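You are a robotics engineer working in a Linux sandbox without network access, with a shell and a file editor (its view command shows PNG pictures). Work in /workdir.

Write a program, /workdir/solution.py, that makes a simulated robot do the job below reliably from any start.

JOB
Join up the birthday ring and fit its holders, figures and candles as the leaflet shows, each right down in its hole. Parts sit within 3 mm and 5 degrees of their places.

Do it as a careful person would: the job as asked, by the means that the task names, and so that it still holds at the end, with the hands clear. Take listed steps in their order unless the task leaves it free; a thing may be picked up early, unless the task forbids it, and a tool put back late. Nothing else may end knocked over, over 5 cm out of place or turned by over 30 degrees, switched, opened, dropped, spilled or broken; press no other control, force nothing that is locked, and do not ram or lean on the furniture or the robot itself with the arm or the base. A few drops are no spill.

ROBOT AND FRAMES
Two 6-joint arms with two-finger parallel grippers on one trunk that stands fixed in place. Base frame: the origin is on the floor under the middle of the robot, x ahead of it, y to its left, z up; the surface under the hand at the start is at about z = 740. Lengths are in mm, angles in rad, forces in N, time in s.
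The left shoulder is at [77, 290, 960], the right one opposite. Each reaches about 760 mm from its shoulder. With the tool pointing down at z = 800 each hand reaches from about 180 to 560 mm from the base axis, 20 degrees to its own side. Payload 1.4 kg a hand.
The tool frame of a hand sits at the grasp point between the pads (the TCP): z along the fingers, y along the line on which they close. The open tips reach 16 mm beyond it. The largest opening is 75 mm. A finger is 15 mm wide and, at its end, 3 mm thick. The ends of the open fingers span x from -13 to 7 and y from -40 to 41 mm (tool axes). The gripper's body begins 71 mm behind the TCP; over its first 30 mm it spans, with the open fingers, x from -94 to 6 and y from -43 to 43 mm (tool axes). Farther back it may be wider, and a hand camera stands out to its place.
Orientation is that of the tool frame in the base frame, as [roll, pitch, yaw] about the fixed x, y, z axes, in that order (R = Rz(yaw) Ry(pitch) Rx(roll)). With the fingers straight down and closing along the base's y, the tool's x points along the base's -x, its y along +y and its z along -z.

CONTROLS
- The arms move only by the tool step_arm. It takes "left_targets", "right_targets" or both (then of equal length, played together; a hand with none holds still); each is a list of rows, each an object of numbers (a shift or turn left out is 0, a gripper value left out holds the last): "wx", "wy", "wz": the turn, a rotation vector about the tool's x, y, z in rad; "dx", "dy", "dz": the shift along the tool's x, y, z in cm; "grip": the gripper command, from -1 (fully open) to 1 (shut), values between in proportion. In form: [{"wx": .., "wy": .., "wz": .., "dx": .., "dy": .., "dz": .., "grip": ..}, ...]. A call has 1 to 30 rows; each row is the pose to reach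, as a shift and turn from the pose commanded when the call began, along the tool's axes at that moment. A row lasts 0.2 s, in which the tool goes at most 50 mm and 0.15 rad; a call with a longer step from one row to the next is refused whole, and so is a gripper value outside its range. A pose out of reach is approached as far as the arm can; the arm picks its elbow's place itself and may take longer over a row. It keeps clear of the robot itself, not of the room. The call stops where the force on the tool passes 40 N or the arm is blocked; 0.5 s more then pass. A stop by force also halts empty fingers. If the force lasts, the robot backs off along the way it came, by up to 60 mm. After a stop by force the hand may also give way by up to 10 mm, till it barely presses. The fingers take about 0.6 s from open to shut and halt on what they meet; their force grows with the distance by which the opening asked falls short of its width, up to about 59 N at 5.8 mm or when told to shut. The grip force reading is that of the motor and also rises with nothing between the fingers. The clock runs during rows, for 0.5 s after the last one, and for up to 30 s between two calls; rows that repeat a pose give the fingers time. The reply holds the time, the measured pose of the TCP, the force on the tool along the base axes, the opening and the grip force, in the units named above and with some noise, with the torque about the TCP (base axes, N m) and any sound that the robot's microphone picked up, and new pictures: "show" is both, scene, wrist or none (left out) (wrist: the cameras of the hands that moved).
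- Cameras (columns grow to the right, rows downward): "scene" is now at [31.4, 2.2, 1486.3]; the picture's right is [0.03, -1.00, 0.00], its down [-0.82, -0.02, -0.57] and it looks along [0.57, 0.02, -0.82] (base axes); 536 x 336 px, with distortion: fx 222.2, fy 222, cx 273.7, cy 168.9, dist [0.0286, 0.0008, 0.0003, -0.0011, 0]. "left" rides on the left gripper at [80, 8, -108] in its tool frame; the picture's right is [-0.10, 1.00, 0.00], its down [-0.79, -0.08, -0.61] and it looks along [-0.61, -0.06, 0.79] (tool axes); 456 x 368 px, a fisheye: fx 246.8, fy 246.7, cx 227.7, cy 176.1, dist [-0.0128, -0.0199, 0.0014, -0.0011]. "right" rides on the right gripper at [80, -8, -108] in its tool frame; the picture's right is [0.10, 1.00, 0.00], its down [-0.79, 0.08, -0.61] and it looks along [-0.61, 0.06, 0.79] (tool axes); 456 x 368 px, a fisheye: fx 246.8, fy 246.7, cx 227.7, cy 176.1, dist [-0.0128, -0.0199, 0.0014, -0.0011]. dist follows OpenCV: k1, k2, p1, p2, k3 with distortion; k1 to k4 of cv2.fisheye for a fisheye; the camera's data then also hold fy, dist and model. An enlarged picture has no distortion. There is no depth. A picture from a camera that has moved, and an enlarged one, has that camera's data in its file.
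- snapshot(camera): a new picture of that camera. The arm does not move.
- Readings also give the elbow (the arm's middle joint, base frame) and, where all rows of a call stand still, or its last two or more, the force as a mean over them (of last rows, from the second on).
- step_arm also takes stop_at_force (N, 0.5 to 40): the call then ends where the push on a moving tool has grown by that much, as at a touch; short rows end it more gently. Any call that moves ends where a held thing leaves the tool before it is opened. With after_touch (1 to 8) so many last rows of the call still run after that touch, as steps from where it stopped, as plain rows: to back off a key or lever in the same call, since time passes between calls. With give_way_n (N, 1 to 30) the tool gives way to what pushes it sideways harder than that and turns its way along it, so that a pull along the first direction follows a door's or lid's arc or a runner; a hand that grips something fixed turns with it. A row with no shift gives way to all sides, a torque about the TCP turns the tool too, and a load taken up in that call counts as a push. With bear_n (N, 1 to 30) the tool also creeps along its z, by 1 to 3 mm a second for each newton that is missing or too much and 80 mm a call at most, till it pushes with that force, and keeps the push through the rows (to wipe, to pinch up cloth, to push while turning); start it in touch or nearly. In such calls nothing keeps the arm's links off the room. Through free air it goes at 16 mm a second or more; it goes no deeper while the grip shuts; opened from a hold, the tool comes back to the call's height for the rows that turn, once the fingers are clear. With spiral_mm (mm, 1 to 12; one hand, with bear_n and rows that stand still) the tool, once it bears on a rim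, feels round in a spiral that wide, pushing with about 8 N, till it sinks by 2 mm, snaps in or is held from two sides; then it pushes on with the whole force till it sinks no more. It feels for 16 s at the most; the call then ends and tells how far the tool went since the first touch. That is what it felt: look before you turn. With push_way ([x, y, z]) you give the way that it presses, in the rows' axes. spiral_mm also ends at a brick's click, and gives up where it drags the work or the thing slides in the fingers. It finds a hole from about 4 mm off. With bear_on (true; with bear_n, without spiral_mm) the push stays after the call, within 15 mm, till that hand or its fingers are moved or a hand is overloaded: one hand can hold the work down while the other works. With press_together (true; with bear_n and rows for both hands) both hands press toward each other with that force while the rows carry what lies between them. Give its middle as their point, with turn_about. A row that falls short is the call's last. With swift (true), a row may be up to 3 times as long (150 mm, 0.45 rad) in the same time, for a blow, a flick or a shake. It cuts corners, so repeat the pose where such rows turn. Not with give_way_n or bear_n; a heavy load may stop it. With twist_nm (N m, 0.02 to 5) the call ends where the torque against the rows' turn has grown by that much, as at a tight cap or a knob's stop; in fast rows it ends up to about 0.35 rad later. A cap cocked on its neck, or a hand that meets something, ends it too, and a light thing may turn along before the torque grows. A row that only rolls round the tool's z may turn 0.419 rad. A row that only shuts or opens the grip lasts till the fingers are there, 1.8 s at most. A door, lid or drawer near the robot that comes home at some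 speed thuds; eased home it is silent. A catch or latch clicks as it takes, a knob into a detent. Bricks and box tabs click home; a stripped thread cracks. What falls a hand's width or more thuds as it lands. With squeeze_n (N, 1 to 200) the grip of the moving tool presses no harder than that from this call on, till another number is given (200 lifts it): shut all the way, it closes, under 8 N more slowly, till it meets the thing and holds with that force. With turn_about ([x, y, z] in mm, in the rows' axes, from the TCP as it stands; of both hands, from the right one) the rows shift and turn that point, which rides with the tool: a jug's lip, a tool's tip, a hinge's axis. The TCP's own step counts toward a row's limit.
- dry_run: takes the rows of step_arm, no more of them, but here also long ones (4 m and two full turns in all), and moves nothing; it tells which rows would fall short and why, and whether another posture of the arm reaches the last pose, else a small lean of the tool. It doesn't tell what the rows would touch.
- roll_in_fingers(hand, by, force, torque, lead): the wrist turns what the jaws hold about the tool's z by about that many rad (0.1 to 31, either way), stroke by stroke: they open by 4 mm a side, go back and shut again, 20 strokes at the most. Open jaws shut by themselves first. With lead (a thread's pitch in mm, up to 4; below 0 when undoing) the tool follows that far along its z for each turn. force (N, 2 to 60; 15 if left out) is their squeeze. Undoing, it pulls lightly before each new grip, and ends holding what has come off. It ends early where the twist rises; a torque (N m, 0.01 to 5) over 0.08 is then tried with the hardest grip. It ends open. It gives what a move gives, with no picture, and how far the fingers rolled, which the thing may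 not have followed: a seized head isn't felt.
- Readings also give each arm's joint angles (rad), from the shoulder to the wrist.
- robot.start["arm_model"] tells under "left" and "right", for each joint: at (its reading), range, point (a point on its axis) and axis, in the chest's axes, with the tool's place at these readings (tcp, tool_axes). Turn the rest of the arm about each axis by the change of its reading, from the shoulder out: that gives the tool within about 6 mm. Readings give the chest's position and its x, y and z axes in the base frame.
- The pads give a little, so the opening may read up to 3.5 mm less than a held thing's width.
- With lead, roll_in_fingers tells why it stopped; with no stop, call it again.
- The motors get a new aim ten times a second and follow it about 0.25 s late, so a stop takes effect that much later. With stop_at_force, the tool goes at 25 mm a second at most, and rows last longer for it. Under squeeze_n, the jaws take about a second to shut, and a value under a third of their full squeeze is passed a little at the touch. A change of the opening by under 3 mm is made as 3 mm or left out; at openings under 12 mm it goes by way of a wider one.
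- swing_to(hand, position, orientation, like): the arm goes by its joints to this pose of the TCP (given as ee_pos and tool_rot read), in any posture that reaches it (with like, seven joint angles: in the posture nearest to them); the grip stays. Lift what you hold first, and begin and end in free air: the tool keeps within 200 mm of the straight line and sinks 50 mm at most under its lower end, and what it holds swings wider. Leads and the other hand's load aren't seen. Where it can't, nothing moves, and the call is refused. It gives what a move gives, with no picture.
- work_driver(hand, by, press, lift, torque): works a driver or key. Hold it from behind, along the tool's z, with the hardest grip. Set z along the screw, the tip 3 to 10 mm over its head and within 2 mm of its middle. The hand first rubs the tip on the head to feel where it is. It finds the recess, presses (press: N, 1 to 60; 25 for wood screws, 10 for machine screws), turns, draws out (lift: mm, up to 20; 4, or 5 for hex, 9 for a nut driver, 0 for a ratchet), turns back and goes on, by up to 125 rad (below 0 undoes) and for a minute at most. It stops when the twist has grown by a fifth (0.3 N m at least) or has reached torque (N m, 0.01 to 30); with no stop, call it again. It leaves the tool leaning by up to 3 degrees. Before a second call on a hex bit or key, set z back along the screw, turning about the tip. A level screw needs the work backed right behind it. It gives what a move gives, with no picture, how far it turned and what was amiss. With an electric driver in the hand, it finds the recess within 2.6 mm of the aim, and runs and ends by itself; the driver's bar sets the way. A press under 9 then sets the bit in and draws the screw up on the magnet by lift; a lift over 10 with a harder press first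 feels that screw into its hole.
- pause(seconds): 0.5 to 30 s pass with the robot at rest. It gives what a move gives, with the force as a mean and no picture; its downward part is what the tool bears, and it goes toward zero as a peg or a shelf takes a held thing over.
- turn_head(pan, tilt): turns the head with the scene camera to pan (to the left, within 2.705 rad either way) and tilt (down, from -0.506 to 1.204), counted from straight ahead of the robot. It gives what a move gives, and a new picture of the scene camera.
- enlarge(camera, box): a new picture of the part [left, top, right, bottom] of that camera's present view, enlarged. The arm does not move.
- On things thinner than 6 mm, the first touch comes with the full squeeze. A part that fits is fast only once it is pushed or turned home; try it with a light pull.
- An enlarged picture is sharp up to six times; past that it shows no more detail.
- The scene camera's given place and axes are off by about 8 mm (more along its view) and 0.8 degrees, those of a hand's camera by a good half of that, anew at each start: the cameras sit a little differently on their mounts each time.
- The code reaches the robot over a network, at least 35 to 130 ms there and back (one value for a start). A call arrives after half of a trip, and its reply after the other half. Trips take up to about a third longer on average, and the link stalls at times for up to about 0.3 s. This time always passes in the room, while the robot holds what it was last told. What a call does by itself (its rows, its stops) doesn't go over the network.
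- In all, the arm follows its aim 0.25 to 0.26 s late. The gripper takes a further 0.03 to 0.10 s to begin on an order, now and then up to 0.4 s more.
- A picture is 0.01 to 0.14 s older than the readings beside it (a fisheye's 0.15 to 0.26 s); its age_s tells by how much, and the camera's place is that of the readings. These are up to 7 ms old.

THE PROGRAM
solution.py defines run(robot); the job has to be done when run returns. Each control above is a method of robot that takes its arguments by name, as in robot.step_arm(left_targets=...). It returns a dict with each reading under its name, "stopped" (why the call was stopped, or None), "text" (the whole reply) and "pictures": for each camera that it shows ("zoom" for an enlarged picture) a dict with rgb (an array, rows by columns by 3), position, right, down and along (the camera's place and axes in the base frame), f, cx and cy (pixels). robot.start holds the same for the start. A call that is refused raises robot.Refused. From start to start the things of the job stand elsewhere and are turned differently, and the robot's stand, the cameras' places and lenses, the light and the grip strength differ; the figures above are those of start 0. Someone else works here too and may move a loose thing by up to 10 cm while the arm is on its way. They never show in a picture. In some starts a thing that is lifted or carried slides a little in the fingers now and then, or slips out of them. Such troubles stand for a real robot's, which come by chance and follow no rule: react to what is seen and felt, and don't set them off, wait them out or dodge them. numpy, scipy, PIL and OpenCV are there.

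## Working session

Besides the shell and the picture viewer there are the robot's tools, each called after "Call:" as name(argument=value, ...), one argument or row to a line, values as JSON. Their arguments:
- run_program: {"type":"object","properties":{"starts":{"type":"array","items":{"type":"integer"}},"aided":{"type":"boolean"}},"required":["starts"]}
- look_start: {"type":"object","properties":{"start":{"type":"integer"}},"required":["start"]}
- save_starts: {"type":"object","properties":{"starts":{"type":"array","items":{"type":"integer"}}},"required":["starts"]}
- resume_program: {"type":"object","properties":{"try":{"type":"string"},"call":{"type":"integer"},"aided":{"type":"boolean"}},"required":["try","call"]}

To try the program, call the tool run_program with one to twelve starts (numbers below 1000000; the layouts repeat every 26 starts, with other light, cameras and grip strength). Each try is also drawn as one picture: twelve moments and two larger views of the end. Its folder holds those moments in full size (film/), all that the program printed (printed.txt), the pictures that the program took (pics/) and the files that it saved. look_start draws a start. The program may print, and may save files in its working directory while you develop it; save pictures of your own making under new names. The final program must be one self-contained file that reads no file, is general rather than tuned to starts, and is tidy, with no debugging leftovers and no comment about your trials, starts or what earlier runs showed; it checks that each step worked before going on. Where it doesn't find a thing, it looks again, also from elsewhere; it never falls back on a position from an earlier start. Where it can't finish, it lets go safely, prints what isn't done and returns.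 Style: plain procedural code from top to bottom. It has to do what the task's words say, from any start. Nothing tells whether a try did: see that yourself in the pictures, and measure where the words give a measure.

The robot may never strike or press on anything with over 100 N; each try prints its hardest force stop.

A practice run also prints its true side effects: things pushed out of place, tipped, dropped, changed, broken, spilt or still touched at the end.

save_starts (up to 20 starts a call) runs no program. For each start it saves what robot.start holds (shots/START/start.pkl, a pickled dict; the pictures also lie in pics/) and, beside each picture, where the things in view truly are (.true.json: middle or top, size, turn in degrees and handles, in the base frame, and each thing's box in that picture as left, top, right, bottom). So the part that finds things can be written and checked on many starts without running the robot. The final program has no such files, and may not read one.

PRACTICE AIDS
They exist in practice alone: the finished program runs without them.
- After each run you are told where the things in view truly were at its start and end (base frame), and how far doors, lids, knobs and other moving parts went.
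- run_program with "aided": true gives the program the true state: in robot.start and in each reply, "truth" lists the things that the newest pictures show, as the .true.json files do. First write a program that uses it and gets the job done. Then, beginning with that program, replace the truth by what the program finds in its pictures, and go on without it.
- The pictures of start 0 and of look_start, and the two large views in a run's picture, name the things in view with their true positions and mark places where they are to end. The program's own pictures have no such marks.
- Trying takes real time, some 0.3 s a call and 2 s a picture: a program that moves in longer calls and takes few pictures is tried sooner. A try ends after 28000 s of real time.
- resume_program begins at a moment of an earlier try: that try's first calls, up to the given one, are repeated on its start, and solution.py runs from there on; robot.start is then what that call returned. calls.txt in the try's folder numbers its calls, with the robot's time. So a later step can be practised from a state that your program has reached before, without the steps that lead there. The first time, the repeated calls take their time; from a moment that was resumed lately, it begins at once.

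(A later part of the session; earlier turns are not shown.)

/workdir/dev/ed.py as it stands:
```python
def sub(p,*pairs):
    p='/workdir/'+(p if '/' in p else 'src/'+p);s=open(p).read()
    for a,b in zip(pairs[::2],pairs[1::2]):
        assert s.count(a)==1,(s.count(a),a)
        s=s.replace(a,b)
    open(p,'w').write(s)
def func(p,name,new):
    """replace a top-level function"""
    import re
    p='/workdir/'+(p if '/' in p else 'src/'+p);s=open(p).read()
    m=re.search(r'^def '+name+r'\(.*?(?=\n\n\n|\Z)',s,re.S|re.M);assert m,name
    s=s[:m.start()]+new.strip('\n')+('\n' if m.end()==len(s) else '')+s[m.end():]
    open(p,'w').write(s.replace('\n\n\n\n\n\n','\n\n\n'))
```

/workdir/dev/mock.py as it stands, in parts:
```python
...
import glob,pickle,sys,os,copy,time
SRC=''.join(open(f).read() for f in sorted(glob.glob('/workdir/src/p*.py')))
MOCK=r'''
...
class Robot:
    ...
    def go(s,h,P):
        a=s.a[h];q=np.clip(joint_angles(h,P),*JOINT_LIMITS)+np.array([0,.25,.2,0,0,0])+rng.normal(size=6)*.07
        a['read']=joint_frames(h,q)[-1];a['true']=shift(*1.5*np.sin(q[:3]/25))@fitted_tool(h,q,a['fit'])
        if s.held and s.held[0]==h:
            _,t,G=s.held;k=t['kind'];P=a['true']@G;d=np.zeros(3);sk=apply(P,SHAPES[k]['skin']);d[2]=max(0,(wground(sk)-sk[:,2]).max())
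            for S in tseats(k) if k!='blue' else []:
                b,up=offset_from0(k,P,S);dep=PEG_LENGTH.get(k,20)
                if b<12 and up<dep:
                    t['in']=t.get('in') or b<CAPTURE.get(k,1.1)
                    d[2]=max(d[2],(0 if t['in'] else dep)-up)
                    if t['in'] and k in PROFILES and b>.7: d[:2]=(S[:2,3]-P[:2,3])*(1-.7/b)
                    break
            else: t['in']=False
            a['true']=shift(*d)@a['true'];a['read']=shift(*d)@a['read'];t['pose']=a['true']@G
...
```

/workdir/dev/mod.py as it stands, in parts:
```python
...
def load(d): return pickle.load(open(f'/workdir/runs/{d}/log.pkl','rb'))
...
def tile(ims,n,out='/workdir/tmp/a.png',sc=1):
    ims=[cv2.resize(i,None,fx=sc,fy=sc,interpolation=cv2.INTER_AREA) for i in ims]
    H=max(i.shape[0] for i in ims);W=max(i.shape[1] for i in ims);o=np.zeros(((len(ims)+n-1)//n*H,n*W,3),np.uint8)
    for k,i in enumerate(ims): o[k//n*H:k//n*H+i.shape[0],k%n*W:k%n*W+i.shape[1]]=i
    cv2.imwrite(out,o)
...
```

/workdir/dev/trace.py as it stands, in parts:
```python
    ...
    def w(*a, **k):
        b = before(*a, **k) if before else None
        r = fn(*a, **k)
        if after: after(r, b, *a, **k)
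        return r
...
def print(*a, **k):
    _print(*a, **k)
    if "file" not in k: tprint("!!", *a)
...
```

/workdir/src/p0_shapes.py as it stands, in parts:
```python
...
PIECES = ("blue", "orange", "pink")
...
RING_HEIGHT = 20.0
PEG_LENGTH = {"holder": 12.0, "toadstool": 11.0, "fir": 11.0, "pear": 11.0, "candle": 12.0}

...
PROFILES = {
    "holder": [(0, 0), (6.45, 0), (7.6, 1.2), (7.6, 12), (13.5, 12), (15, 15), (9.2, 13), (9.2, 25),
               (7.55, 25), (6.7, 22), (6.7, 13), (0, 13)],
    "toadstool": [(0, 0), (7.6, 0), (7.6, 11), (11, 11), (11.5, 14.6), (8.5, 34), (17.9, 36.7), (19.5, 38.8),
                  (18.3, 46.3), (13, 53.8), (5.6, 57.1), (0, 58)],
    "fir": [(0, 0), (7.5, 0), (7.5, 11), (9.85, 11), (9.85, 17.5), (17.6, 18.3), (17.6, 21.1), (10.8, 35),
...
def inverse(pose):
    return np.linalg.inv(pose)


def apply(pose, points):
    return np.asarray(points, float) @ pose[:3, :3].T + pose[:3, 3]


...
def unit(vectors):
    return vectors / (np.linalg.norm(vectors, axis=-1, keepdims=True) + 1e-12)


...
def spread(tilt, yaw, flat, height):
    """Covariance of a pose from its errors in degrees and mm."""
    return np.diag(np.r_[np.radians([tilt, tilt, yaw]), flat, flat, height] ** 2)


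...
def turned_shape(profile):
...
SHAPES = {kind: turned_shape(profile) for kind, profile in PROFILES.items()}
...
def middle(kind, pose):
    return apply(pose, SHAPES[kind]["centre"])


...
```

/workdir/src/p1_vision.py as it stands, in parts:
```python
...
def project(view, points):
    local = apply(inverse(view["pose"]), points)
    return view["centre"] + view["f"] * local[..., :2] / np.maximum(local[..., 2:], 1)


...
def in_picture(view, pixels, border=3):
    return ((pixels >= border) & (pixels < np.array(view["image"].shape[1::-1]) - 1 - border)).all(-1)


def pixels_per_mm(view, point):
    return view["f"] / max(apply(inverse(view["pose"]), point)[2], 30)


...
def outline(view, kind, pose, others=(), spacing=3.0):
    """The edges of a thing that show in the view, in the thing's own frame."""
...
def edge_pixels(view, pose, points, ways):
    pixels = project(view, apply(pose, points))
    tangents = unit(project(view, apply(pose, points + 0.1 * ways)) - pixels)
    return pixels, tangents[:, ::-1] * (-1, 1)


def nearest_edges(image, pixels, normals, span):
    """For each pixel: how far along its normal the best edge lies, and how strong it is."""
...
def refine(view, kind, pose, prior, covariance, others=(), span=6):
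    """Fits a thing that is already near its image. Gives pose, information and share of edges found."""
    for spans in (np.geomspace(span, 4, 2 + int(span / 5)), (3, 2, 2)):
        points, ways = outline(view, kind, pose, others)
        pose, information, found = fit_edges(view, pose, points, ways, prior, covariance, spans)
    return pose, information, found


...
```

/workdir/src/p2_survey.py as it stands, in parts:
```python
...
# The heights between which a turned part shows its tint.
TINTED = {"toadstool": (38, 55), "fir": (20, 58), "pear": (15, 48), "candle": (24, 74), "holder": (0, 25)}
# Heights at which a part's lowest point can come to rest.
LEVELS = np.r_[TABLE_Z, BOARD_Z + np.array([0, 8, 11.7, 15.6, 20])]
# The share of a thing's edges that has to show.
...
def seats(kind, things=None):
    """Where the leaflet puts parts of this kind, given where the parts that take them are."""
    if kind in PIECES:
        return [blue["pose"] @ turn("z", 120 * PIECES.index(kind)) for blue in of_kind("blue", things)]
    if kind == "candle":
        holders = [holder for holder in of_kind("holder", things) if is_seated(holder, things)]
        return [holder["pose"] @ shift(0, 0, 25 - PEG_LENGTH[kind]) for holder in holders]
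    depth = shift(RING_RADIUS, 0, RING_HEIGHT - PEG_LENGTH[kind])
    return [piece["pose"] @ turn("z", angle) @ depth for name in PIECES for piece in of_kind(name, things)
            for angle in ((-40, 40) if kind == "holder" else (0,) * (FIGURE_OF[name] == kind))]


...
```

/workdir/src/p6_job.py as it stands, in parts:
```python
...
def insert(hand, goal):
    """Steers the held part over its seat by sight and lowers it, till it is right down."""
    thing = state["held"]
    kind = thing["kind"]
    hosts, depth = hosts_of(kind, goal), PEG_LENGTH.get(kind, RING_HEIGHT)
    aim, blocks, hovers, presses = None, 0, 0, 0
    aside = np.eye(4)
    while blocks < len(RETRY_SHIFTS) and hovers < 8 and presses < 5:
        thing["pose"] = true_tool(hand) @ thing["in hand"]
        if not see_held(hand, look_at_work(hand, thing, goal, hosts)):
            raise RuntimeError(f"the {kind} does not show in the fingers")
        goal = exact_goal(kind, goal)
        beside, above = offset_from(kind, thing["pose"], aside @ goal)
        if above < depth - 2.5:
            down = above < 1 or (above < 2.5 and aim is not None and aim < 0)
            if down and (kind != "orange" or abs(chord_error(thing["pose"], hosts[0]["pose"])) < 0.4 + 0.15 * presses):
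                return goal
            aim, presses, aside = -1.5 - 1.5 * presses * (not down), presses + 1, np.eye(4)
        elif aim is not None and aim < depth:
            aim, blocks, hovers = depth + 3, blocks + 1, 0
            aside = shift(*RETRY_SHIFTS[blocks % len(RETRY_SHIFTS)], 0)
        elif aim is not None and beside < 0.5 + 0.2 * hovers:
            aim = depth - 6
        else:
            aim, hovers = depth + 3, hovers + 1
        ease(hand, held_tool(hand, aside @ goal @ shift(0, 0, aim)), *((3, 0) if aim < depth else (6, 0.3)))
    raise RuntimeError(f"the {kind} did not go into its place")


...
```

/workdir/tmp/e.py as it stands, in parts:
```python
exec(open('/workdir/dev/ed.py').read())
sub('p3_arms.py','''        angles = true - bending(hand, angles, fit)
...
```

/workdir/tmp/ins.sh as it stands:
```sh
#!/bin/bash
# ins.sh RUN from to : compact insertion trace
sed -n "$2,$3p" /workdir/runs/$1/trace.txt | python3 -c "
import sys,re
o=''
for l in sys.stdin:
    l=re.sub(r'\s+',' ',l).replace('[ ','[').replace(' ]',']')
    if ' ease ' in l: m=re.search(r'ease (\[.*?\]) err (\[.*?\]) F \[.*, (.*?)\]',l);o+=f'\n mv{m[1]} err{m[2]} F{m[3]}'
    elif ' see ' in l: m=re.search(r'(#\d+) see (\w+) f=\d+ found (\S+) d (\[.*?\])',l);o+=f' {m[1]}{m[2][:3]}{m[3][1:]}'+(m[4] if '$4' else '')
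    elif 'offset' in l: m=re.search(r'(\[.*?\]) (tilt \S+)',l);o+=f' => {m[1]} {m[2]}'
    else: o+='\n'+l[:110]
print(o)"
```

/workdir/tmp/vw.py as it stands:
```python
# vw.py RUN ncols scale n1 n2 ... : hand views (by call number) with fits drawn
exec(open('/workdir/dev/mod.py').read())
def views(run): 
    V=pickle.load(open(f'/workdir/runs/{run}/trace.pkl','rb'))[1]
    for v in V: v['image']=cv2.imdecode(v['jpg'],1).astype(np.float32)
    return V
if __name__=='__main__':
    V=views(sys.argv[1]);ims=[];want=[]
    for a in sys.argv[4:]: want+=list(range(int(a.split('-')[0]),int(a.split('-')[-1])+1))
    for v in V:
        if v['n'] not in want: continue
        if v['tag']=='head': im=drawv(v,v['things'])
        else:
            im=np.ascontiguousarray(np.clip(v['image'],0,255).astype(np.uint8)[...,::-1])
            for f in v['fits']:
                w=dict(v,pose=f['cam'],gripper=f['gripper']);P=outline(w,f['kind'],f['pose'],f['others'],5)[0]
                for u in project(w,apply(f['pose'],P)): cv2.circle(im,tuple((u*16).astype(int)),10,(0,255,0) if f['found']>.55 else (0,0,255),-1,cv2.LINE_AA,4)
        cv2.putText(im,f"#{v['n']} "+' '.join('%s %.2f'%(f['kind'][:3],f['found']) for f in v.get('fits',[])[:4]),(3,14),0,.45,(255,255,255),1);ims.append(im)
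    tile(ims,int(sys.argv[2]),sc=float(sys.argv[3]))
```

```bash
cd /workdir && tmp/ins.sh 017_start11 640 690 1 | cut -c1-260; python3 tmp/vw.py 017_start11 4 0.75 492-497 514-516 540 560 568
```

```text
 mv[-1. 1.5 -2.2] err[0.7 -0.8 -0.7] F1.1 #487pea.76[-0.5 0.1 -0.3 1.2 -1.3 -0.3]
 mv[0.2 -1.6 23.] err[-0. 0.1 -1.9] F-0.4
 935.2 picked 35.6 
 935.2 PLACE #489 pear [340. 166. 757.] tilt 50 [real 3066 cpu 159] 
 945.3 travel to [337. 162. 816.] err [-0.3 -0.5 -1.3]  #493pin.79[0.3 0.8 0. -3.4 10.2 -3.1] #493pea.63[-0.4 0.9 1. 0.4 1.3 -0.3] => [0.7 -4.7 27.3] tilt 0.9
 mv[-0.5 3.8 -13.8] err[-0.3 0. -0.5] F-0.9 #495pin.75[-0.2 0.1 0.2 0.4 1.1 -0.7] #495pea.51[-3.2 1.5 -0.7 -2.6 -6.1 -0.6] #495pea.52[-0.5 0.2 3.3 -0.1 -0.3 0.1]
 950.1 !! Taking stock again: the pear does not show in the fingers 
 961.3 SURVEY 20 missing ['pear', 'candle'] pea(228,-461,1011/37) can(533,-78,748/0) can(532,-118,748/0) can(5
 961.3 PLACE #511 pear [340. 166. 757.] tilt 50 [real 3142 cpu 170] 
 980.1 travel to [339. 159. 816.] err [-2. -1. -1.3]  #515pin.79[-0.6 1. -1.2 -1.6 -0.9 -3.9] #515pea.61[-2.5 0. 1.1 0.1 -1. 0.2] => [0.9 -4.2 27.5] tilt 2.5
 mv[0.6 2.2 -14.1] err[0.8 0.8 -0.3] F-0.4 #517pin.83[0.6 -0.3 0.4 1.3 3.2 1.4] #517pea.60[0.1 0.3 -1.4 -0.3 -3.5 -0.7] => [-0.3 -5.2 12.1] tilt 0.7
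 mv[0.6 4.8 1.4] err[0.6 -0.8 -1.3] F-0.4 #519pin.76[-0.1 0. -0.1 -0.3 -0.2 -0.] #519pea.55[-4.8 0.2 -1.1 -0.4 -6. -0.2] #519pea.56[-5. 0.2 -1.7 -0.4 -6.2 -0.2] => [0.9 -7. 12.] tilt 4.8
 mv[-0.7 4.3 1.7] err[0.2 -0.5 -1.] F-0.9 #521pin.78[0.1 -0.1 0.3 -0.9 2. 0.5] #521pea.53[-3. 0.2 -0. -0.3 -4.8 -0.5] #521pea.53[-3.2 0.1 -3.1 -0.3 -5. -0.5]
 993.7 !! Taking stock again: the pear does not show in the fingers 
1005.1 SURVEY 20 missing ['pear', 'candle'] pea(219,-452,1016/45) can(533,-78,748/0) can(532,-118,748/0) can(5
1005.1 PLACE #537 pear [340. 166. 757.] tilt 58 [real 3263 cpu 185] 
1023.6 travel to [339. 167. 817.] err [0.4 -1.2 -2.]  #541pin.73[0.8 0.1 0.1 2.3 3.4 1.6] #541pea.53[0.4 -1.2 -1. 3.8 3.1 1.2] #541pea.54[0.9 -1.7 0.4 4.4 3.5 1.2]
1023.6 !! Taking stock again: the pear does not show in the fingers 
1035.4 SURVEY 20 missing ['pear', 'candle'] pea(217,-454,1014/45) can(533,-78,748/0) can(532,-118,748/0) can(5
1035.4 PLACE #557 pear [343. 29. 748.] tilt 58 [real 3342 cpu 195] 
1052.8 travel to [342. 29. 797.] err [-0.4 -0.7 -1.8]  #561pea.65[0.5 -0.7 -0.6 2.7 2.3 0.8]
 mv[-2. -1.3 -10.] err[0.4 -0.8 -0.6] F0.3
 mv[0. 0. -5.4] err[1.8 1.3 2.8] F0.6
 mv[-1.8 -1.3 -5.8] err[2.7 2.4 5.6] F0.0
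 mv[-0.2 -0.3 62.4] err[-1.1 -0.4 -1.5] F-0.6 #568pea.70[-4.5 6. 2.9 6. 4.6 -0.2]
1068.6 placed; done: False off [131.04 -7.43] lean 6.6 
```

View /workdir/tmp/a.png

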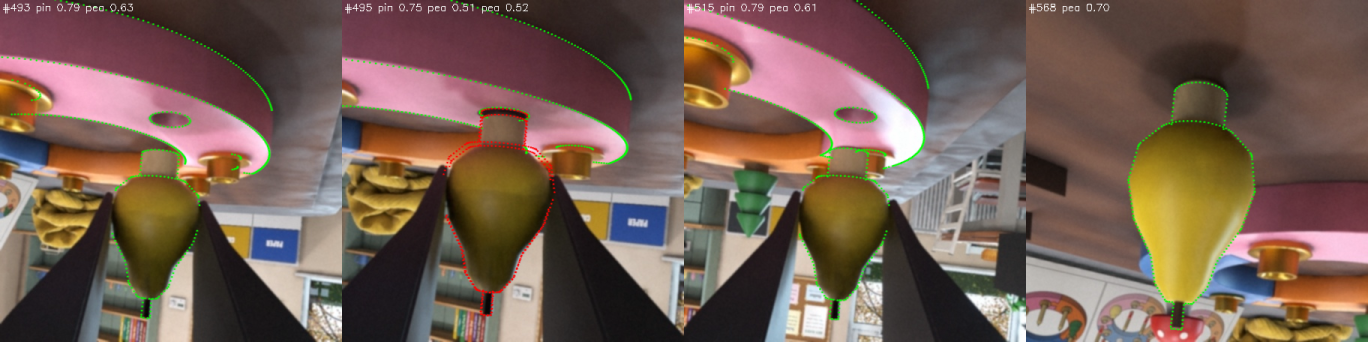

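```bash
cd /workdir && cat tmp/sc.py; python3 - <<'EOF'
import sys;sys.argv=['x']
exec(open('/workdir/tmp/vw.py').read().split("if __name__")[0])
import collections
C=collections.defaultdict(list)
for run in ('017_start5','017_start14','017_start11','017_start9'):
    V=pickle.load(open(f'/workdir/runs/{run}/trace.pkl','rb'))[1]
    for v in V:
        for f in v.get('fits',[]):
            if f['kind'] in PROFILES:
                eye=apply(inverse(f['pose']),f['cam'][:3,3]);el=np.degrees(np.arctan2(np.hypot(*eye[:2]),eye[2]-30))
                C[f['kind']].append((el,v['f']/np.linalg.norm(eye),f['found']))
for k,v in C.items():
    v=np.array(v);print(k,len(v),'angle',np.percentile(v[:,0],[0,10,50,90,100]).round(),'px/mm',np.percentile(v[:,1],[10,50,90]).round(1),'found',np.percentile(v[:,2],[0,10,50,90]).round(2))
EOF
```

```text
# scale of seated parts from views that also hold a fitted piece
import sys;sys.argv=sys.argv[:1]+sys.argv[1:]
__name__='x';exec(open('/workdir/tmp/vw.py').read())
import collections
out=collections.defaultdict(list)
FOOT={'holder':756,'candle':766,'toadstool':756,'fir':757,'pear':757}
for run in sys.argv[1:]:
    for v in views(run):
        if v['tag']=='head': continue
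        pf=[f for f in v['fits'] if f['kind'] in PIECES and f['found']>.8 and abs(f['prior'][2,3]-748)<.1]
        if not pf: continue
        f=pf[0];C=f['prior']@inverse(f['pose'])
        state['things']=v['things'];state['held']=None;state.update(v['world'])
        w=dict(v,pose=C@f['cam'],gripper=(C@f['gripper'][0],f['gripper'][1]));eye=w['pose'][:3,3]
        for t in v['things']:
            k=t['kind']
            if k not in FOOT or k=='holder' and len(out[k])>25 or not is_seated(t): continue
            if k=='candle' and len(out[k])>25: continue
            host=min([p for p in v['things'] if p['kind'] in PIECES],key=lambda p:np.linalg.norm(middle(p['kind'],p['pose'])-t['pose'][:3,3]))
            if host['kind']!=f['kind']: continue
            S=min(seats('holder' if k=='candle' else k),key=lambda S:np.linalg.norm(S[:2,3]-t['pose'][:2,3]));S=shift(*S[:2,3],FOOT[k])
            if in_picture(w,project(w,apply(S,SHAPES[k]['skin']))).mean()<.8: continue
            if gripper_distance(*w['gripper'],apply(S,SHAPES[k]['skin'])).min()<2: continue
            P,I,fo=measure(w,k,S,spread(1,1,6,6),[o for o in v['things'] if o is not t],5)
            if fo<.75: continue
            ref=(0,0,{'holder':12,'candle':45}.get(k,11));a=apply(P,ref)-eye;b=apply(S,ref)-eye
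            sz=b[2]/a[2];sl=(b[:2]@a[:2])/(a[:2]@a[:2])
            out[k].append((sz,sl))
            if k in FIGURE_OF.values(): print(run,v['n'],k,'%.2f'%fo,'dist %.0f elev %.0f'%(np.linalg.norm(b),np.degrees(np.arcsin(-unit(b)[2]))),(P-S)[:3,3].round(1),'sz %.3f sl %.3f'%(sz,sl))
for k,x in out.items(): print(k,len(x),np.median(x,0).round(3),np.std(x,0).round(3))
toadstool 81 angle [40. 43. 56. 68. 71.] px/mm [0.8 3.5 5.5] found [0.   0.8  0.88 0.98]
fir 277 angle [  5.  13.  55. 101. 151.] px/mm [3.2 3.9 5.4] found [0.   0.7  0.82 0.89]
pear 91 angle [ 28.  43.  53.  95. 144.] px/mm [0.9 3.3 4.9] found [0.51 0.61 0.86 0.95]
holder 427 angle [ 15.  36.  49.  81. 121.] px/mm [0.8 3.7 7.8] found [0.   0.77 0.87 0.93]
candle 128 angle [22. 35. 53. 60. 67.] px/mm [0.7 2.7 4.1] found [0.   0.66 0.9  0.95]
```

```bash
cd /workdir && cat > tmp/prof2.py <<'EOF'
# prof2.py kind : bundle fit of a profile
import sys
__name__='x';exec(open('/workdir/tmp/vw.py').read())
kind=sys.argv[1]
INIT={'pear':[(0,0),(7.6,0),(7.6,11),(11.6,11),(14.6,13),(16.9,16),(18.3,20),(18.8,24.7),(18.2,30),(16.3,34.8),(13.3,40),(10.4,45.1),(9,49),(8.1,53.1),(6.5,56),(4.2,58.1),(1.6,58.1),(1.8,66.3),(0,66.3)],
'toadstool':[(0,0),(7.6,0),(7.6,11),(11,11),(11.5,14.6),(10.3,23),(8.5,34),(17.9,36.7),(19.5,38.8),(19.3,42.5),(18.3,46.3),(16.2,50.3),(13,53.8),(9.5,55.8),(5.6,57.1),(0,58)]}
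prof=np.array(INIT.get(kind,PROFILES[kind]) if len(sys.argv)<3 else eval(sys.argv[2]),float);p0=prof.copy()
D=[]
for run in ('017_start5','017_start14','017_start11','017_start9'):
    for v in pickle.load(open(f'/workdir/runs/{run}/trace.pkl','rb'))[1]:
        for f in v.get('fits',[])[::-1]:
            if f['kind']==kind and f['found']>.5:
                eye=apply(inverse(f['pose']),f['cam'][:3,3])
                if v['f']/np.linalg.norm(eye)>2.8: D.append(dict(v=dict(v,pose=f['cam'],gripper=f['gripper']),f=f,pose=f['pose'],run=run,el=np.degrees(np.arctan2(np.hypot(*eye[:2]),eye[2]-30))))
                break
rng=np.random.default_rng(0);E=np.array([d['el'] for d in D]);w=1/np.array([(abs(E-e)<8).sum() for e in E])
D=[D[i] for i in rng.choice(len(D),min(len(D),45),False,w/w.sum())]
for d in D: d['v']['image']=cv2.imdecode(d['v']['jpg'],1).astype(np.float32)
n=len(prof)
for it in range(7):
    SHAPES[kind]=turned_shape(prof);H=np.zeros((2*n,2*n));g=np.zeros(2*n);fs=[];rs=[]
    for d in D:
        v=d['v'];cov=spread(4,4,4,4);P,I,fo=refine(v,kind,d['pose'],d['f']['pose'],cov,d['f']['others'],5);d['pose']=P;d['found']=fo;fs.append(fo)
        if fo<.5: continue
        pts,ways=outline(v,kind,P,d['f']['others'],2);px,nm=edge_pixels(v,P,pts,ways);i=in_picture(v,px);px,nm,pts=px[i],nm[i],pts[i]
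        sc=pixels_per_mm(v,middle(kind,P));off,st=nearest_edges(v['image'],px,nm,max(2,sc*(1 if it<3 else .6)))
        W=apply(P,pts);seen=apply(inverse(v['pose']),W);pl=seen[:,:2]/seen[:,2:]
        pull=(np.c_[nm,-(nm*pl).sum(1)]*v['f']/seen[:,2:])@v['pose'][:3,:3].T/sc;e=off/sc
        Jp=np.c_[np.cross(W-P[:3,3],pull),pull];pl=pull@P[:3,:3];rz=np.c_[np.hypot(pts[:,0],pts[:,1]),pts[:,2]]
        dr=(pl[:,:2]*unit(pts[:,:2])).sum(1);dz=pl[:,2]
        S=np.diff(prof,axis=0);t=np.clip(((rz[:,None]-prof[:-1])*S).sum(2)/(S*S).sum(1),0,1);k=np.linalg.norm(rz[:,None]-prof[:-1]-t[...,None]*S,axis=2).argmin(1);t=t[np.arange(len(k)),k]
        Js=np.zeros((len(k),2*n));r=np.arange(len(k))
        Js[r,2*k]=dr*(1-t);Js[r,2*k+1]=dz*(1-t);Js[r,2*k+2]+=dr*t;Js[r,2*k+3]+=dz*t
        wt=st/(st+5)/(1+(e/(.4 if it<3 else .2))**2)/.1**2*60/len(e)
        A=Jp.T@(Jp*wt[:,None])+np.linalg.inv(cov);B=Jp.T@(Js*wt[:,None]);Ai=np.linalg.inv(A)
        H+=Js.T@(Js*wt[:,None])-B.T@Ai@B;g+=Js.T@(wt*e)-B.T@Ai@(Jp.T@(wt*e));rs.append(np.median(abs(e[st>5])))
    R=np.eye(2*n)/.3**2
    for j in (0,1,3,2*n-2): R[j,j]=1e9
    if kind=='holder':
        for j in range(18,2*n): R[j,j]=1e9
    sd=p0.ravel()/np.linalg.norm(p0);R+=1e7*np.outer(sd,sd)
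    prof+=np.linalg.solve(H+R,g+R@(p0-prof).ravel()).reshape(-1,2)
    print(it,'found',np.percentile(fs,[0,10,50,90]),'res %.3f'%np.median(rs))
print([tuple(float(x) for x in p) for p in prof.round(2)])
SHAPES[kind]=turned_shape(prof);D.sort(key=lambda d:d['el']);ims=[]
for d in D[::len(D)//7]+[min(D,key=lambda d:d['found'])]:
    v=d['v'];c=project(v,middle(kind,d['pose']));s=pixels_per_mm(v,middle(kind,d['pose']));z=330/(s*SHAPES[kind]['reach']*2.1)
    M=np.array([[z,0,165-z*c[0]],[0,z,165-z*c[1]]]);im=cv2.warpAffine(np.clip(v['image'],0,255).astype(np.uint8)[...,::-1],M,(330,330),flags=cv2.INTER_CUBIC)
    for u in project(v,apply(d['pose'],outline(v,kind,d['pose'],d['f']['others'],6)[0])): cv2.circle(im,tuple(((u*z+M[:,2])*16).astype(int)),10,(255,255,0),-1,cv2.LINE_AA,4)
    cv2.putText(im,'%.2f'%d['found'],(3,14),0,.45,(255,255,255),1);ims.append(im)
tile(ims[-8:],4,out=f'/workdir/tmp/{kind}.png')
EOF
export OMP_NUM_THREADS=1 OPENBLAS_NUM_THREADS=1; (python3 tmp/prof2.py pear > tmp/o1 2>&1 &  python3 tmp/prof2.py fir > tmp/o2 2>&1; wait); (python3 tmp/prof2.py toadstool > tmp/o3 2>&1 &  python3 tmp/prof2.py candle > tmp/o4 2>&1; wait); python3 tmp/prof2.py holder > tmp/o5 2>&1; for i in 1 2 3 4 5; do sed -n '1p;7,$p' tmp/o$i; done
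```

```text
0 found [0.4  0.51 0.72 0.79] res 0.122
6 found [0.53 0.66 0.86 0.94] res 0.036
[(-0.0, -0.0), (7.53, -0.0), (7.52, 11.06), (10.31, 11.19), (13.52, 14.18), (16.29, 16.78), (17.1, 20.28), (18.24, 25.61), (17.28, 29.75), (15.85, 35.42), (13.17, 39.95), (10.05, 45.26), (9.02, 48.93), (7.96, 53.29), (6.1, 55.72), (3.91, 58.54), (1.41, 58.14), (1.74, 66.45), (-0.0, 66.33)]
0 found [0.69 0.75 0.82 0.88] res 0.057
6 found [0.67 0.77 0.84 0.91] res 0.040
[(0.0, -0.0), (7.39, -0.0), (7.4, 11.0), (9.7, 10.59), (9.79, 18.09), (17.45, 18.41), (17.49, 21.24), (10.76, 34.99), (14.55, 35.06), (14.57, 37.98), (6.98, 50.44), (10.67, 50.72), (10.68, 53.65), (0.92, 69.35), (-0.0, 69.48)]
0 found [0.74 0.83 0.86 0.91] res 0.063
6 found [0.83 0.86 0.9  0.98] res 0.040
[(-0.0, -0.0), (7.62, -0.0), (7.66, 11.0), (11.06, 10.88), (11.58, 14.99), (10.36, 23.0), (8.52, 34.0), (17.84, 36.87), (19.52, 38.95), (19.1, 42.49), (18.54, 46.04), (15.88, 50.04), (13.14, 53.96), (9.07, 55.92), (6.18, 56.97), (0.0, 58.04)]
0 found [0.71 0.83 0.92 0.97] res 0.030
6 found [0.71 0.84 0.93 0.97] res 0.029
[(0.0, -0.0), (5.82, 0.0), (6.08, 0.57), (6.08, 73.18), (2.07, 82.24), (0.52, 82.5), (0.64, 87.29), (0.0, 87.67)]
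0 found [0.71 0.81 0.87 0.93] res 0.040
6 found [0.74 0.83 0.89 0.93] res 0.035
[(-0.0, -0.0), (6.27, -0.0), (7.55, 1.25), (7.62, 12.06), (13.26, 11.93), (14.97, 15.06), (9.14, 13.06), (9.21, 25.06), (7.52, 25.1), (6.7, 22.0), (6.7, 13.0), (0.0, 13.0)]
```

```bash
cd /workdir && python3 -c "
import cv2,numpy as np
cv2.imwrite('tmp/a.png',np.vstack([cv2.imread('tmp/pear.png'),cv2.imread('tmp/fir.png')[330:]]))"
```

```text
(no output)
```

View /workdir/tmp/a.png

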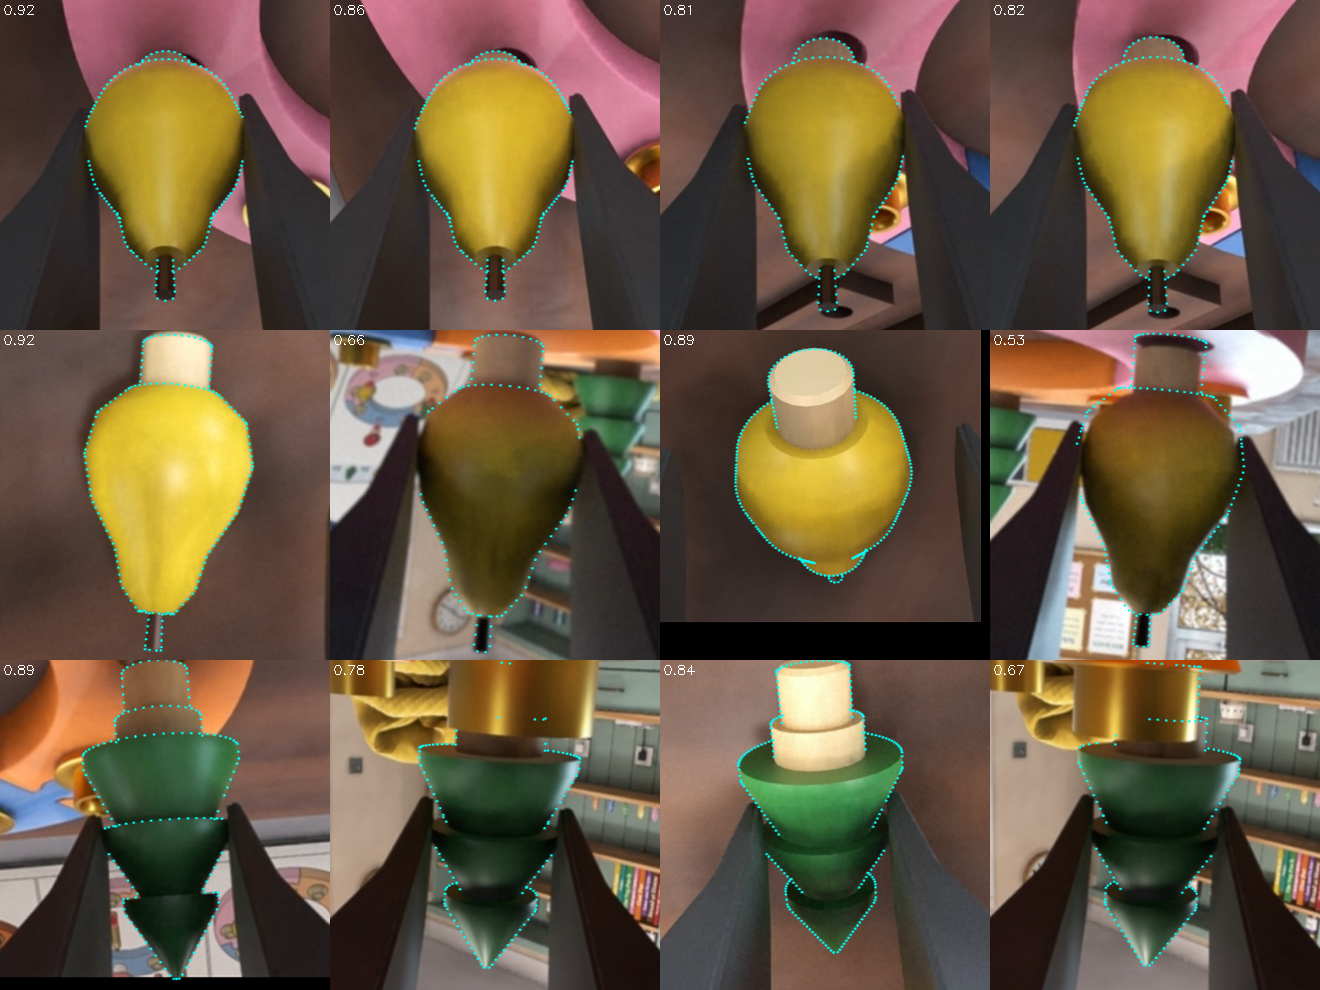

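```bash
cd /workdir && export OMP_NUM_THREADS=1 OPENBLAS_NUM_THREADS=1; sed -i 's/R=np.eye(2\*n)\/.3\*\*2/R=np.eye(2*n)\/.5**2/' tmp/prof2.py; (python3 tmp/prof2.py pear "[(0,0),(6.4,0),(7.6,1.2),(7.6,11.5),(10.3,11.5),(16.2,17.4),(18.25,26.1),(15.85,35.9),(10.05,45.8),(8,53.8),(3.9,58.8),(1.5,58.8),(1.6,66.9),(0,66.9)]" > tmp/o1 2>&1 &  python3 tmp/prof2.py fir "[(0,0),(6.4,0),(7.6,1.2),(7.6,11.5),(10,11.5),(10,19),(18,19),(18,22),(11,36),(15,36),(15,39),(7.2,52),(11,52),(11,55),(0.9,71.5),(0,71.5)]" > tmp/o2 2>&1; wait); (python3 tmp/prof2.py toadstool "[(0,0),(6.4,0),(7.6,1.2),(7.6,11.5),(11,11.5),(11.6,15.4),(8.5,34.5),(17.9,37.3),(19.5,39.4),(18.5,46.5),(13.1,54.4),(6,57.5),(0,58.5)]"  > tmp/o3 2>&1 &  python3 tmp/prof2.py candle "[(0,0),(5.2,0),(6,1),(6,73.6),(2,82.6),(0.6,82.6),(0.6,87.8),(0,87.8)]" > tmp/o4 2>&1; wait); for i in 1 2 3 4; do sed -n '1p;7,$p' tmp/o$i; done
```

```text
0 found [0.51 0.63 0.82 0.93] res 0.065
6 found [0.55 0.69 0.87 0.95] res 0.035
[(-0.0, 0.0), (6.37, -0.0), (7.44, 1.08), (7.45, 11.49), (9.92, 11.88), (16.13, 17.64), (18.06, 26.39), (15.69, 36.02), (9.81, 45.99), (7.85, 53.74), (3.88, 58.87), (1.4, 58.82), (1.72, 66.69), (-0.0, 66.91)]
0 found [0.61 0.73 0.81 0.87] res 0.062
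6 found [0.74 0.77 0.85 0.92] res 0.040
[(-0.0, -0.0), (6.29, -0.0), (7.45, 1.12), (7.46, 11.5), (9.8, 11.77), (9.86, 19.41), (17.6, 19.63), (17.63, 22.48), (10.87, 36.27), (14.68, 36.44), (14.69, 39.37), (7.04, 51.92), (10.76, 52.22), (10.77, 55.18), (0.93, 71.0), (-0.0, 71.26)]
0 found [0.76 0.84 0.89 0.97] res 0.065
6 found [0.85 0.86 0.9  0.98] res 0.042
[(-0.0, 0.0), (6.54, 0.0), (7.58, 0.76), (7.61, 11.51), (11.0, 11.57), (11.51, 15.75), (8.57, 34.53), (17.75, 37.44), (19.41, 39.51), (18.45, 46.5), (13.09, 54.39), (7.27, 57.13), (0.0, 58.55)]
0 found [0.7  0.82 0.92 0.97] res 0.030
6 found [0.71 0.83 0.93 0.97] res 0.029
[(-0.0, 0.0), (5.1, 0.0), (6.06, 1.0), (6.06, 73.51), (2.07, 82.53), (0.52, 82.82), (0.64, 87.57), (0.0, 87.96)]
```

```bash
cd /workdir && cp -r src src_017 && python3 - <<'EOF'
exec(open('dev/ed.py').read())
s=open('src/p0_shapes.py').read()
a=s.index('PEG_LENGTH = ');b=s.index('CREASES')
s=s[:a]+'''# How deep each part goes into the one that takes it.
DEPTHS = {**dict.fromkeys(PIECES, RING_HEIGHT), "holder": 12.0, "toadstool": 12.0, "fir": 12.0, "pear": 12.0,
          "candle": 15.0}

# Turned parts: (radius, height) from the foot upwards.
PEG = [(0, 0), (6.4, 0), (7.6, 1.2), (7.6, 12)]
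PROFILES = {
    "holder": PEG + [(13.4, 12), (15, 15), (9.2, 13), (9.2, 25), (7.55, 25), (6.7, 22), (6.7, 10), (0, 10)],
    "toadstool": PEG + [(11, 12), (11.5, 16), (8.5, 35), (17.8, 38), (19.5, 40), (18.5, 47), (13.1, 55), (7, 57.8),
                        (0, 59)],
    "fir": PEG + [(10, 12), (10, 20), (18, 20), (18, 23), (11, 37), (15, 37), (15, 40), (7.1, 53), (11, 53), (11, 56),
                  (1, 72), (0, 72)],
    "pear": PEG + [(10, 12), (16.5, 18), (18.5, 27), (16, 37), (10, 47), (8, 55), (4, 60), (1.6, 60), (1.6, 68),
                   (0, 68)],
    "candle": [(0, 0), (5.1, 0), (6.05, 1), (6.05, 73.8), (2.05, 82.9), (0.6, 82.9), (0.6, 88), (0, 88)],
}
'''+s[b:]
open('src/p0_shapes.py','w').write(s)
import glob
for f in glob.glob('src/p*.py'):
    s=open(f).read();s=s.replace('PEG_LENGTH.get(kind, RING_HEIGHT)','DEPTHS[kind]').replace('PEG_LENGTH[kind]','DEPTHS[kind]');open(f,'w').write(s)
sub('p2_survey.py','"toadstool": (38, 55), "fir": (20, 58), "pear": (15, 48)','"toadstool": (39, 56), "fir": (21, 60), "pear": (16, 50)','[0, 8, 11.7, 15.6, 20]','[0, 8, 11.7, 15.6, 18, 20]')
sub('tmp/sc.py',"'fir':757,'pear':757","'fir':756,'pear':756","ref=(0,0,{'holder':12,'candle':45}.get(k,11))","ref=(0,0,{'holder':12,'candle':45}.get(k,12))")
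EOF
grep -n PEG_LENGTH src/*.py dev/mock.py dev/trace.py; sed -i 's/PEG_LENGTH.get(k,20)/DEPTHS[k]/; s/CAPTURE.get(k,1.1)/CAPTURE.get(k,1.9)/' dev/mock.py;  python3 tmp/sc.py 017_start11 017_start14 017_start9 017_start5 | tail -32
```

```text
dev/mock.py:47:                b,up=offset_from0(k,P,S);dep=PEG_LENGTH.get(k,20)
017_start11 800 pear 0.84 dist 190 elev 41 [-0.2  0.1  0.6] sz 1.005 sl 0.999
017_start11 802 pear 0.84 dist 191 elev 41 [-0.1  0.4  0.6] sz 1.005 sl 0.998
017_start11 804 pear 0.87 dist 193 elev 42 [-0.1  0.1  0.6] sz 1.005 sl 0.999
017_start11 806 pear 0.85 dist 186 elev 39 [-0.2 -0.2  0.7] sz 1.006 sl 1.001
017_start11 808 pear 0.82 dist 182 elev 36 [-0.5 -0.8  0.8] sz 1.008 sl 1.004
017_start11 812 pear 0.88 dist 216 elev 47 [-0.6 -0.6  1.9] sz 1.012 sl 1.005
017_start11 828 toadstool 0.91 dist 224 elev 35 [ 2.1  1.5 -1.1] sz 0.991 sl 0.987
017_start11 830 toadstool 0.88 dist 216 elev 36 [ 3.1  2.2 -3.2] sz 0.975 sl 0.978
017_start11 832 toadstool 0.87 dist 215 elev 37 [ 2.5  1.8 -2.8] sz 0.979 sl 0.982
017_start11 834 toadstool 0.97 dist 210 elev 35 [ 3.9  3.2 -3.4] sz 0.972 sl 0.972
017_start11 836 toadstool 0.95 dist 206 elev 33 [ 3.   2.5 -2.3] sz 0.980 sl 0.978
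017_start11 840 toadstool 0.92 dist 242 elev 43 [ 0.3  0.2 -0.1] sz 0.999 sl 0.998
017_start11 923 pear 0.92 dist 226 elev 57 [-0.   0.  -1.2] sz 0.994 sl 0.998
017_start11 925 pear 0.90 dist 215 elev 56 [-0.1 -0.1 -1.3] sz 0.993 sl 0.998
017_start11 927 pear 0.93 dist 208 elev 54 [-0.2 -0.1 -0.9] sz 0.995 sl 0.998
017_start11 929 pear 0.93 dist 201 elev 54 [-0.2  0.1 -0.8] sz 0.995 sl 1.000
017_start11 933 pear 0.94 dist 246 elev 61 [-0.2 -0.2 -0.8] sz 0.996 sl 0.999
017_start11 995 toadstool 0.94 dist 223 elev 56 [ 1.   0.4 -1. ] sz 0.995 sl 0.991
017_start11 997 toadstool 0.94 dist 211 elev 54 [ 0.9  0.3 -0.9] sz 0.995 sl 0.991
017_start11 999 toadstool 0.94 dist 212 elev 53 [ 0.9  0.3 -0.7] sz 0.996 sl 0.991
017_start11 1001 toadstool 0.94 dist 212 elev 54 [ 0.9  0.2 -1. ] sz 0.994 sl 0.991
017_start11 1003 toadstool 0.93 dist 204 elev 52 [ 0.8  0.3 -0.7] sz 0.996 sl 0.992
017_start11 1005 toadstool 0.93 dist 199 elev 51 [ 0.5  0.  -0. ] sz 1.000 sl 0.995
017_start11 1009 toadstool 0.97 dist 240 elev 58 [ 0.5  0.  -0. ] sz 1.000 sl 0.995
017_start14 503 toadstool 0.89 dist 177 elev 37 [-0.1 -2.5  0.2] sz 1.002 sl 0.996
017_start9 467 toadstool 0.94 dist 195 elev 51 [-0.1  3.   0.5] sz 1.004 sl 1.006
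017_start5 307 toadstool 0.97 dist 190 elev 53 [0.1 1.9 0.5] sz 1.003 sl 1.004
holder 26 [1. 1.] [0.09 0.01]
toadstool 27 [1.   0.99] [0.01 0.01]
pear 13 [1. 1.] [0.01 0.  ]
candle 9 [1. 1.] [0.01 0.01]
fir 6 [1. 1.] [0. 0.]
```

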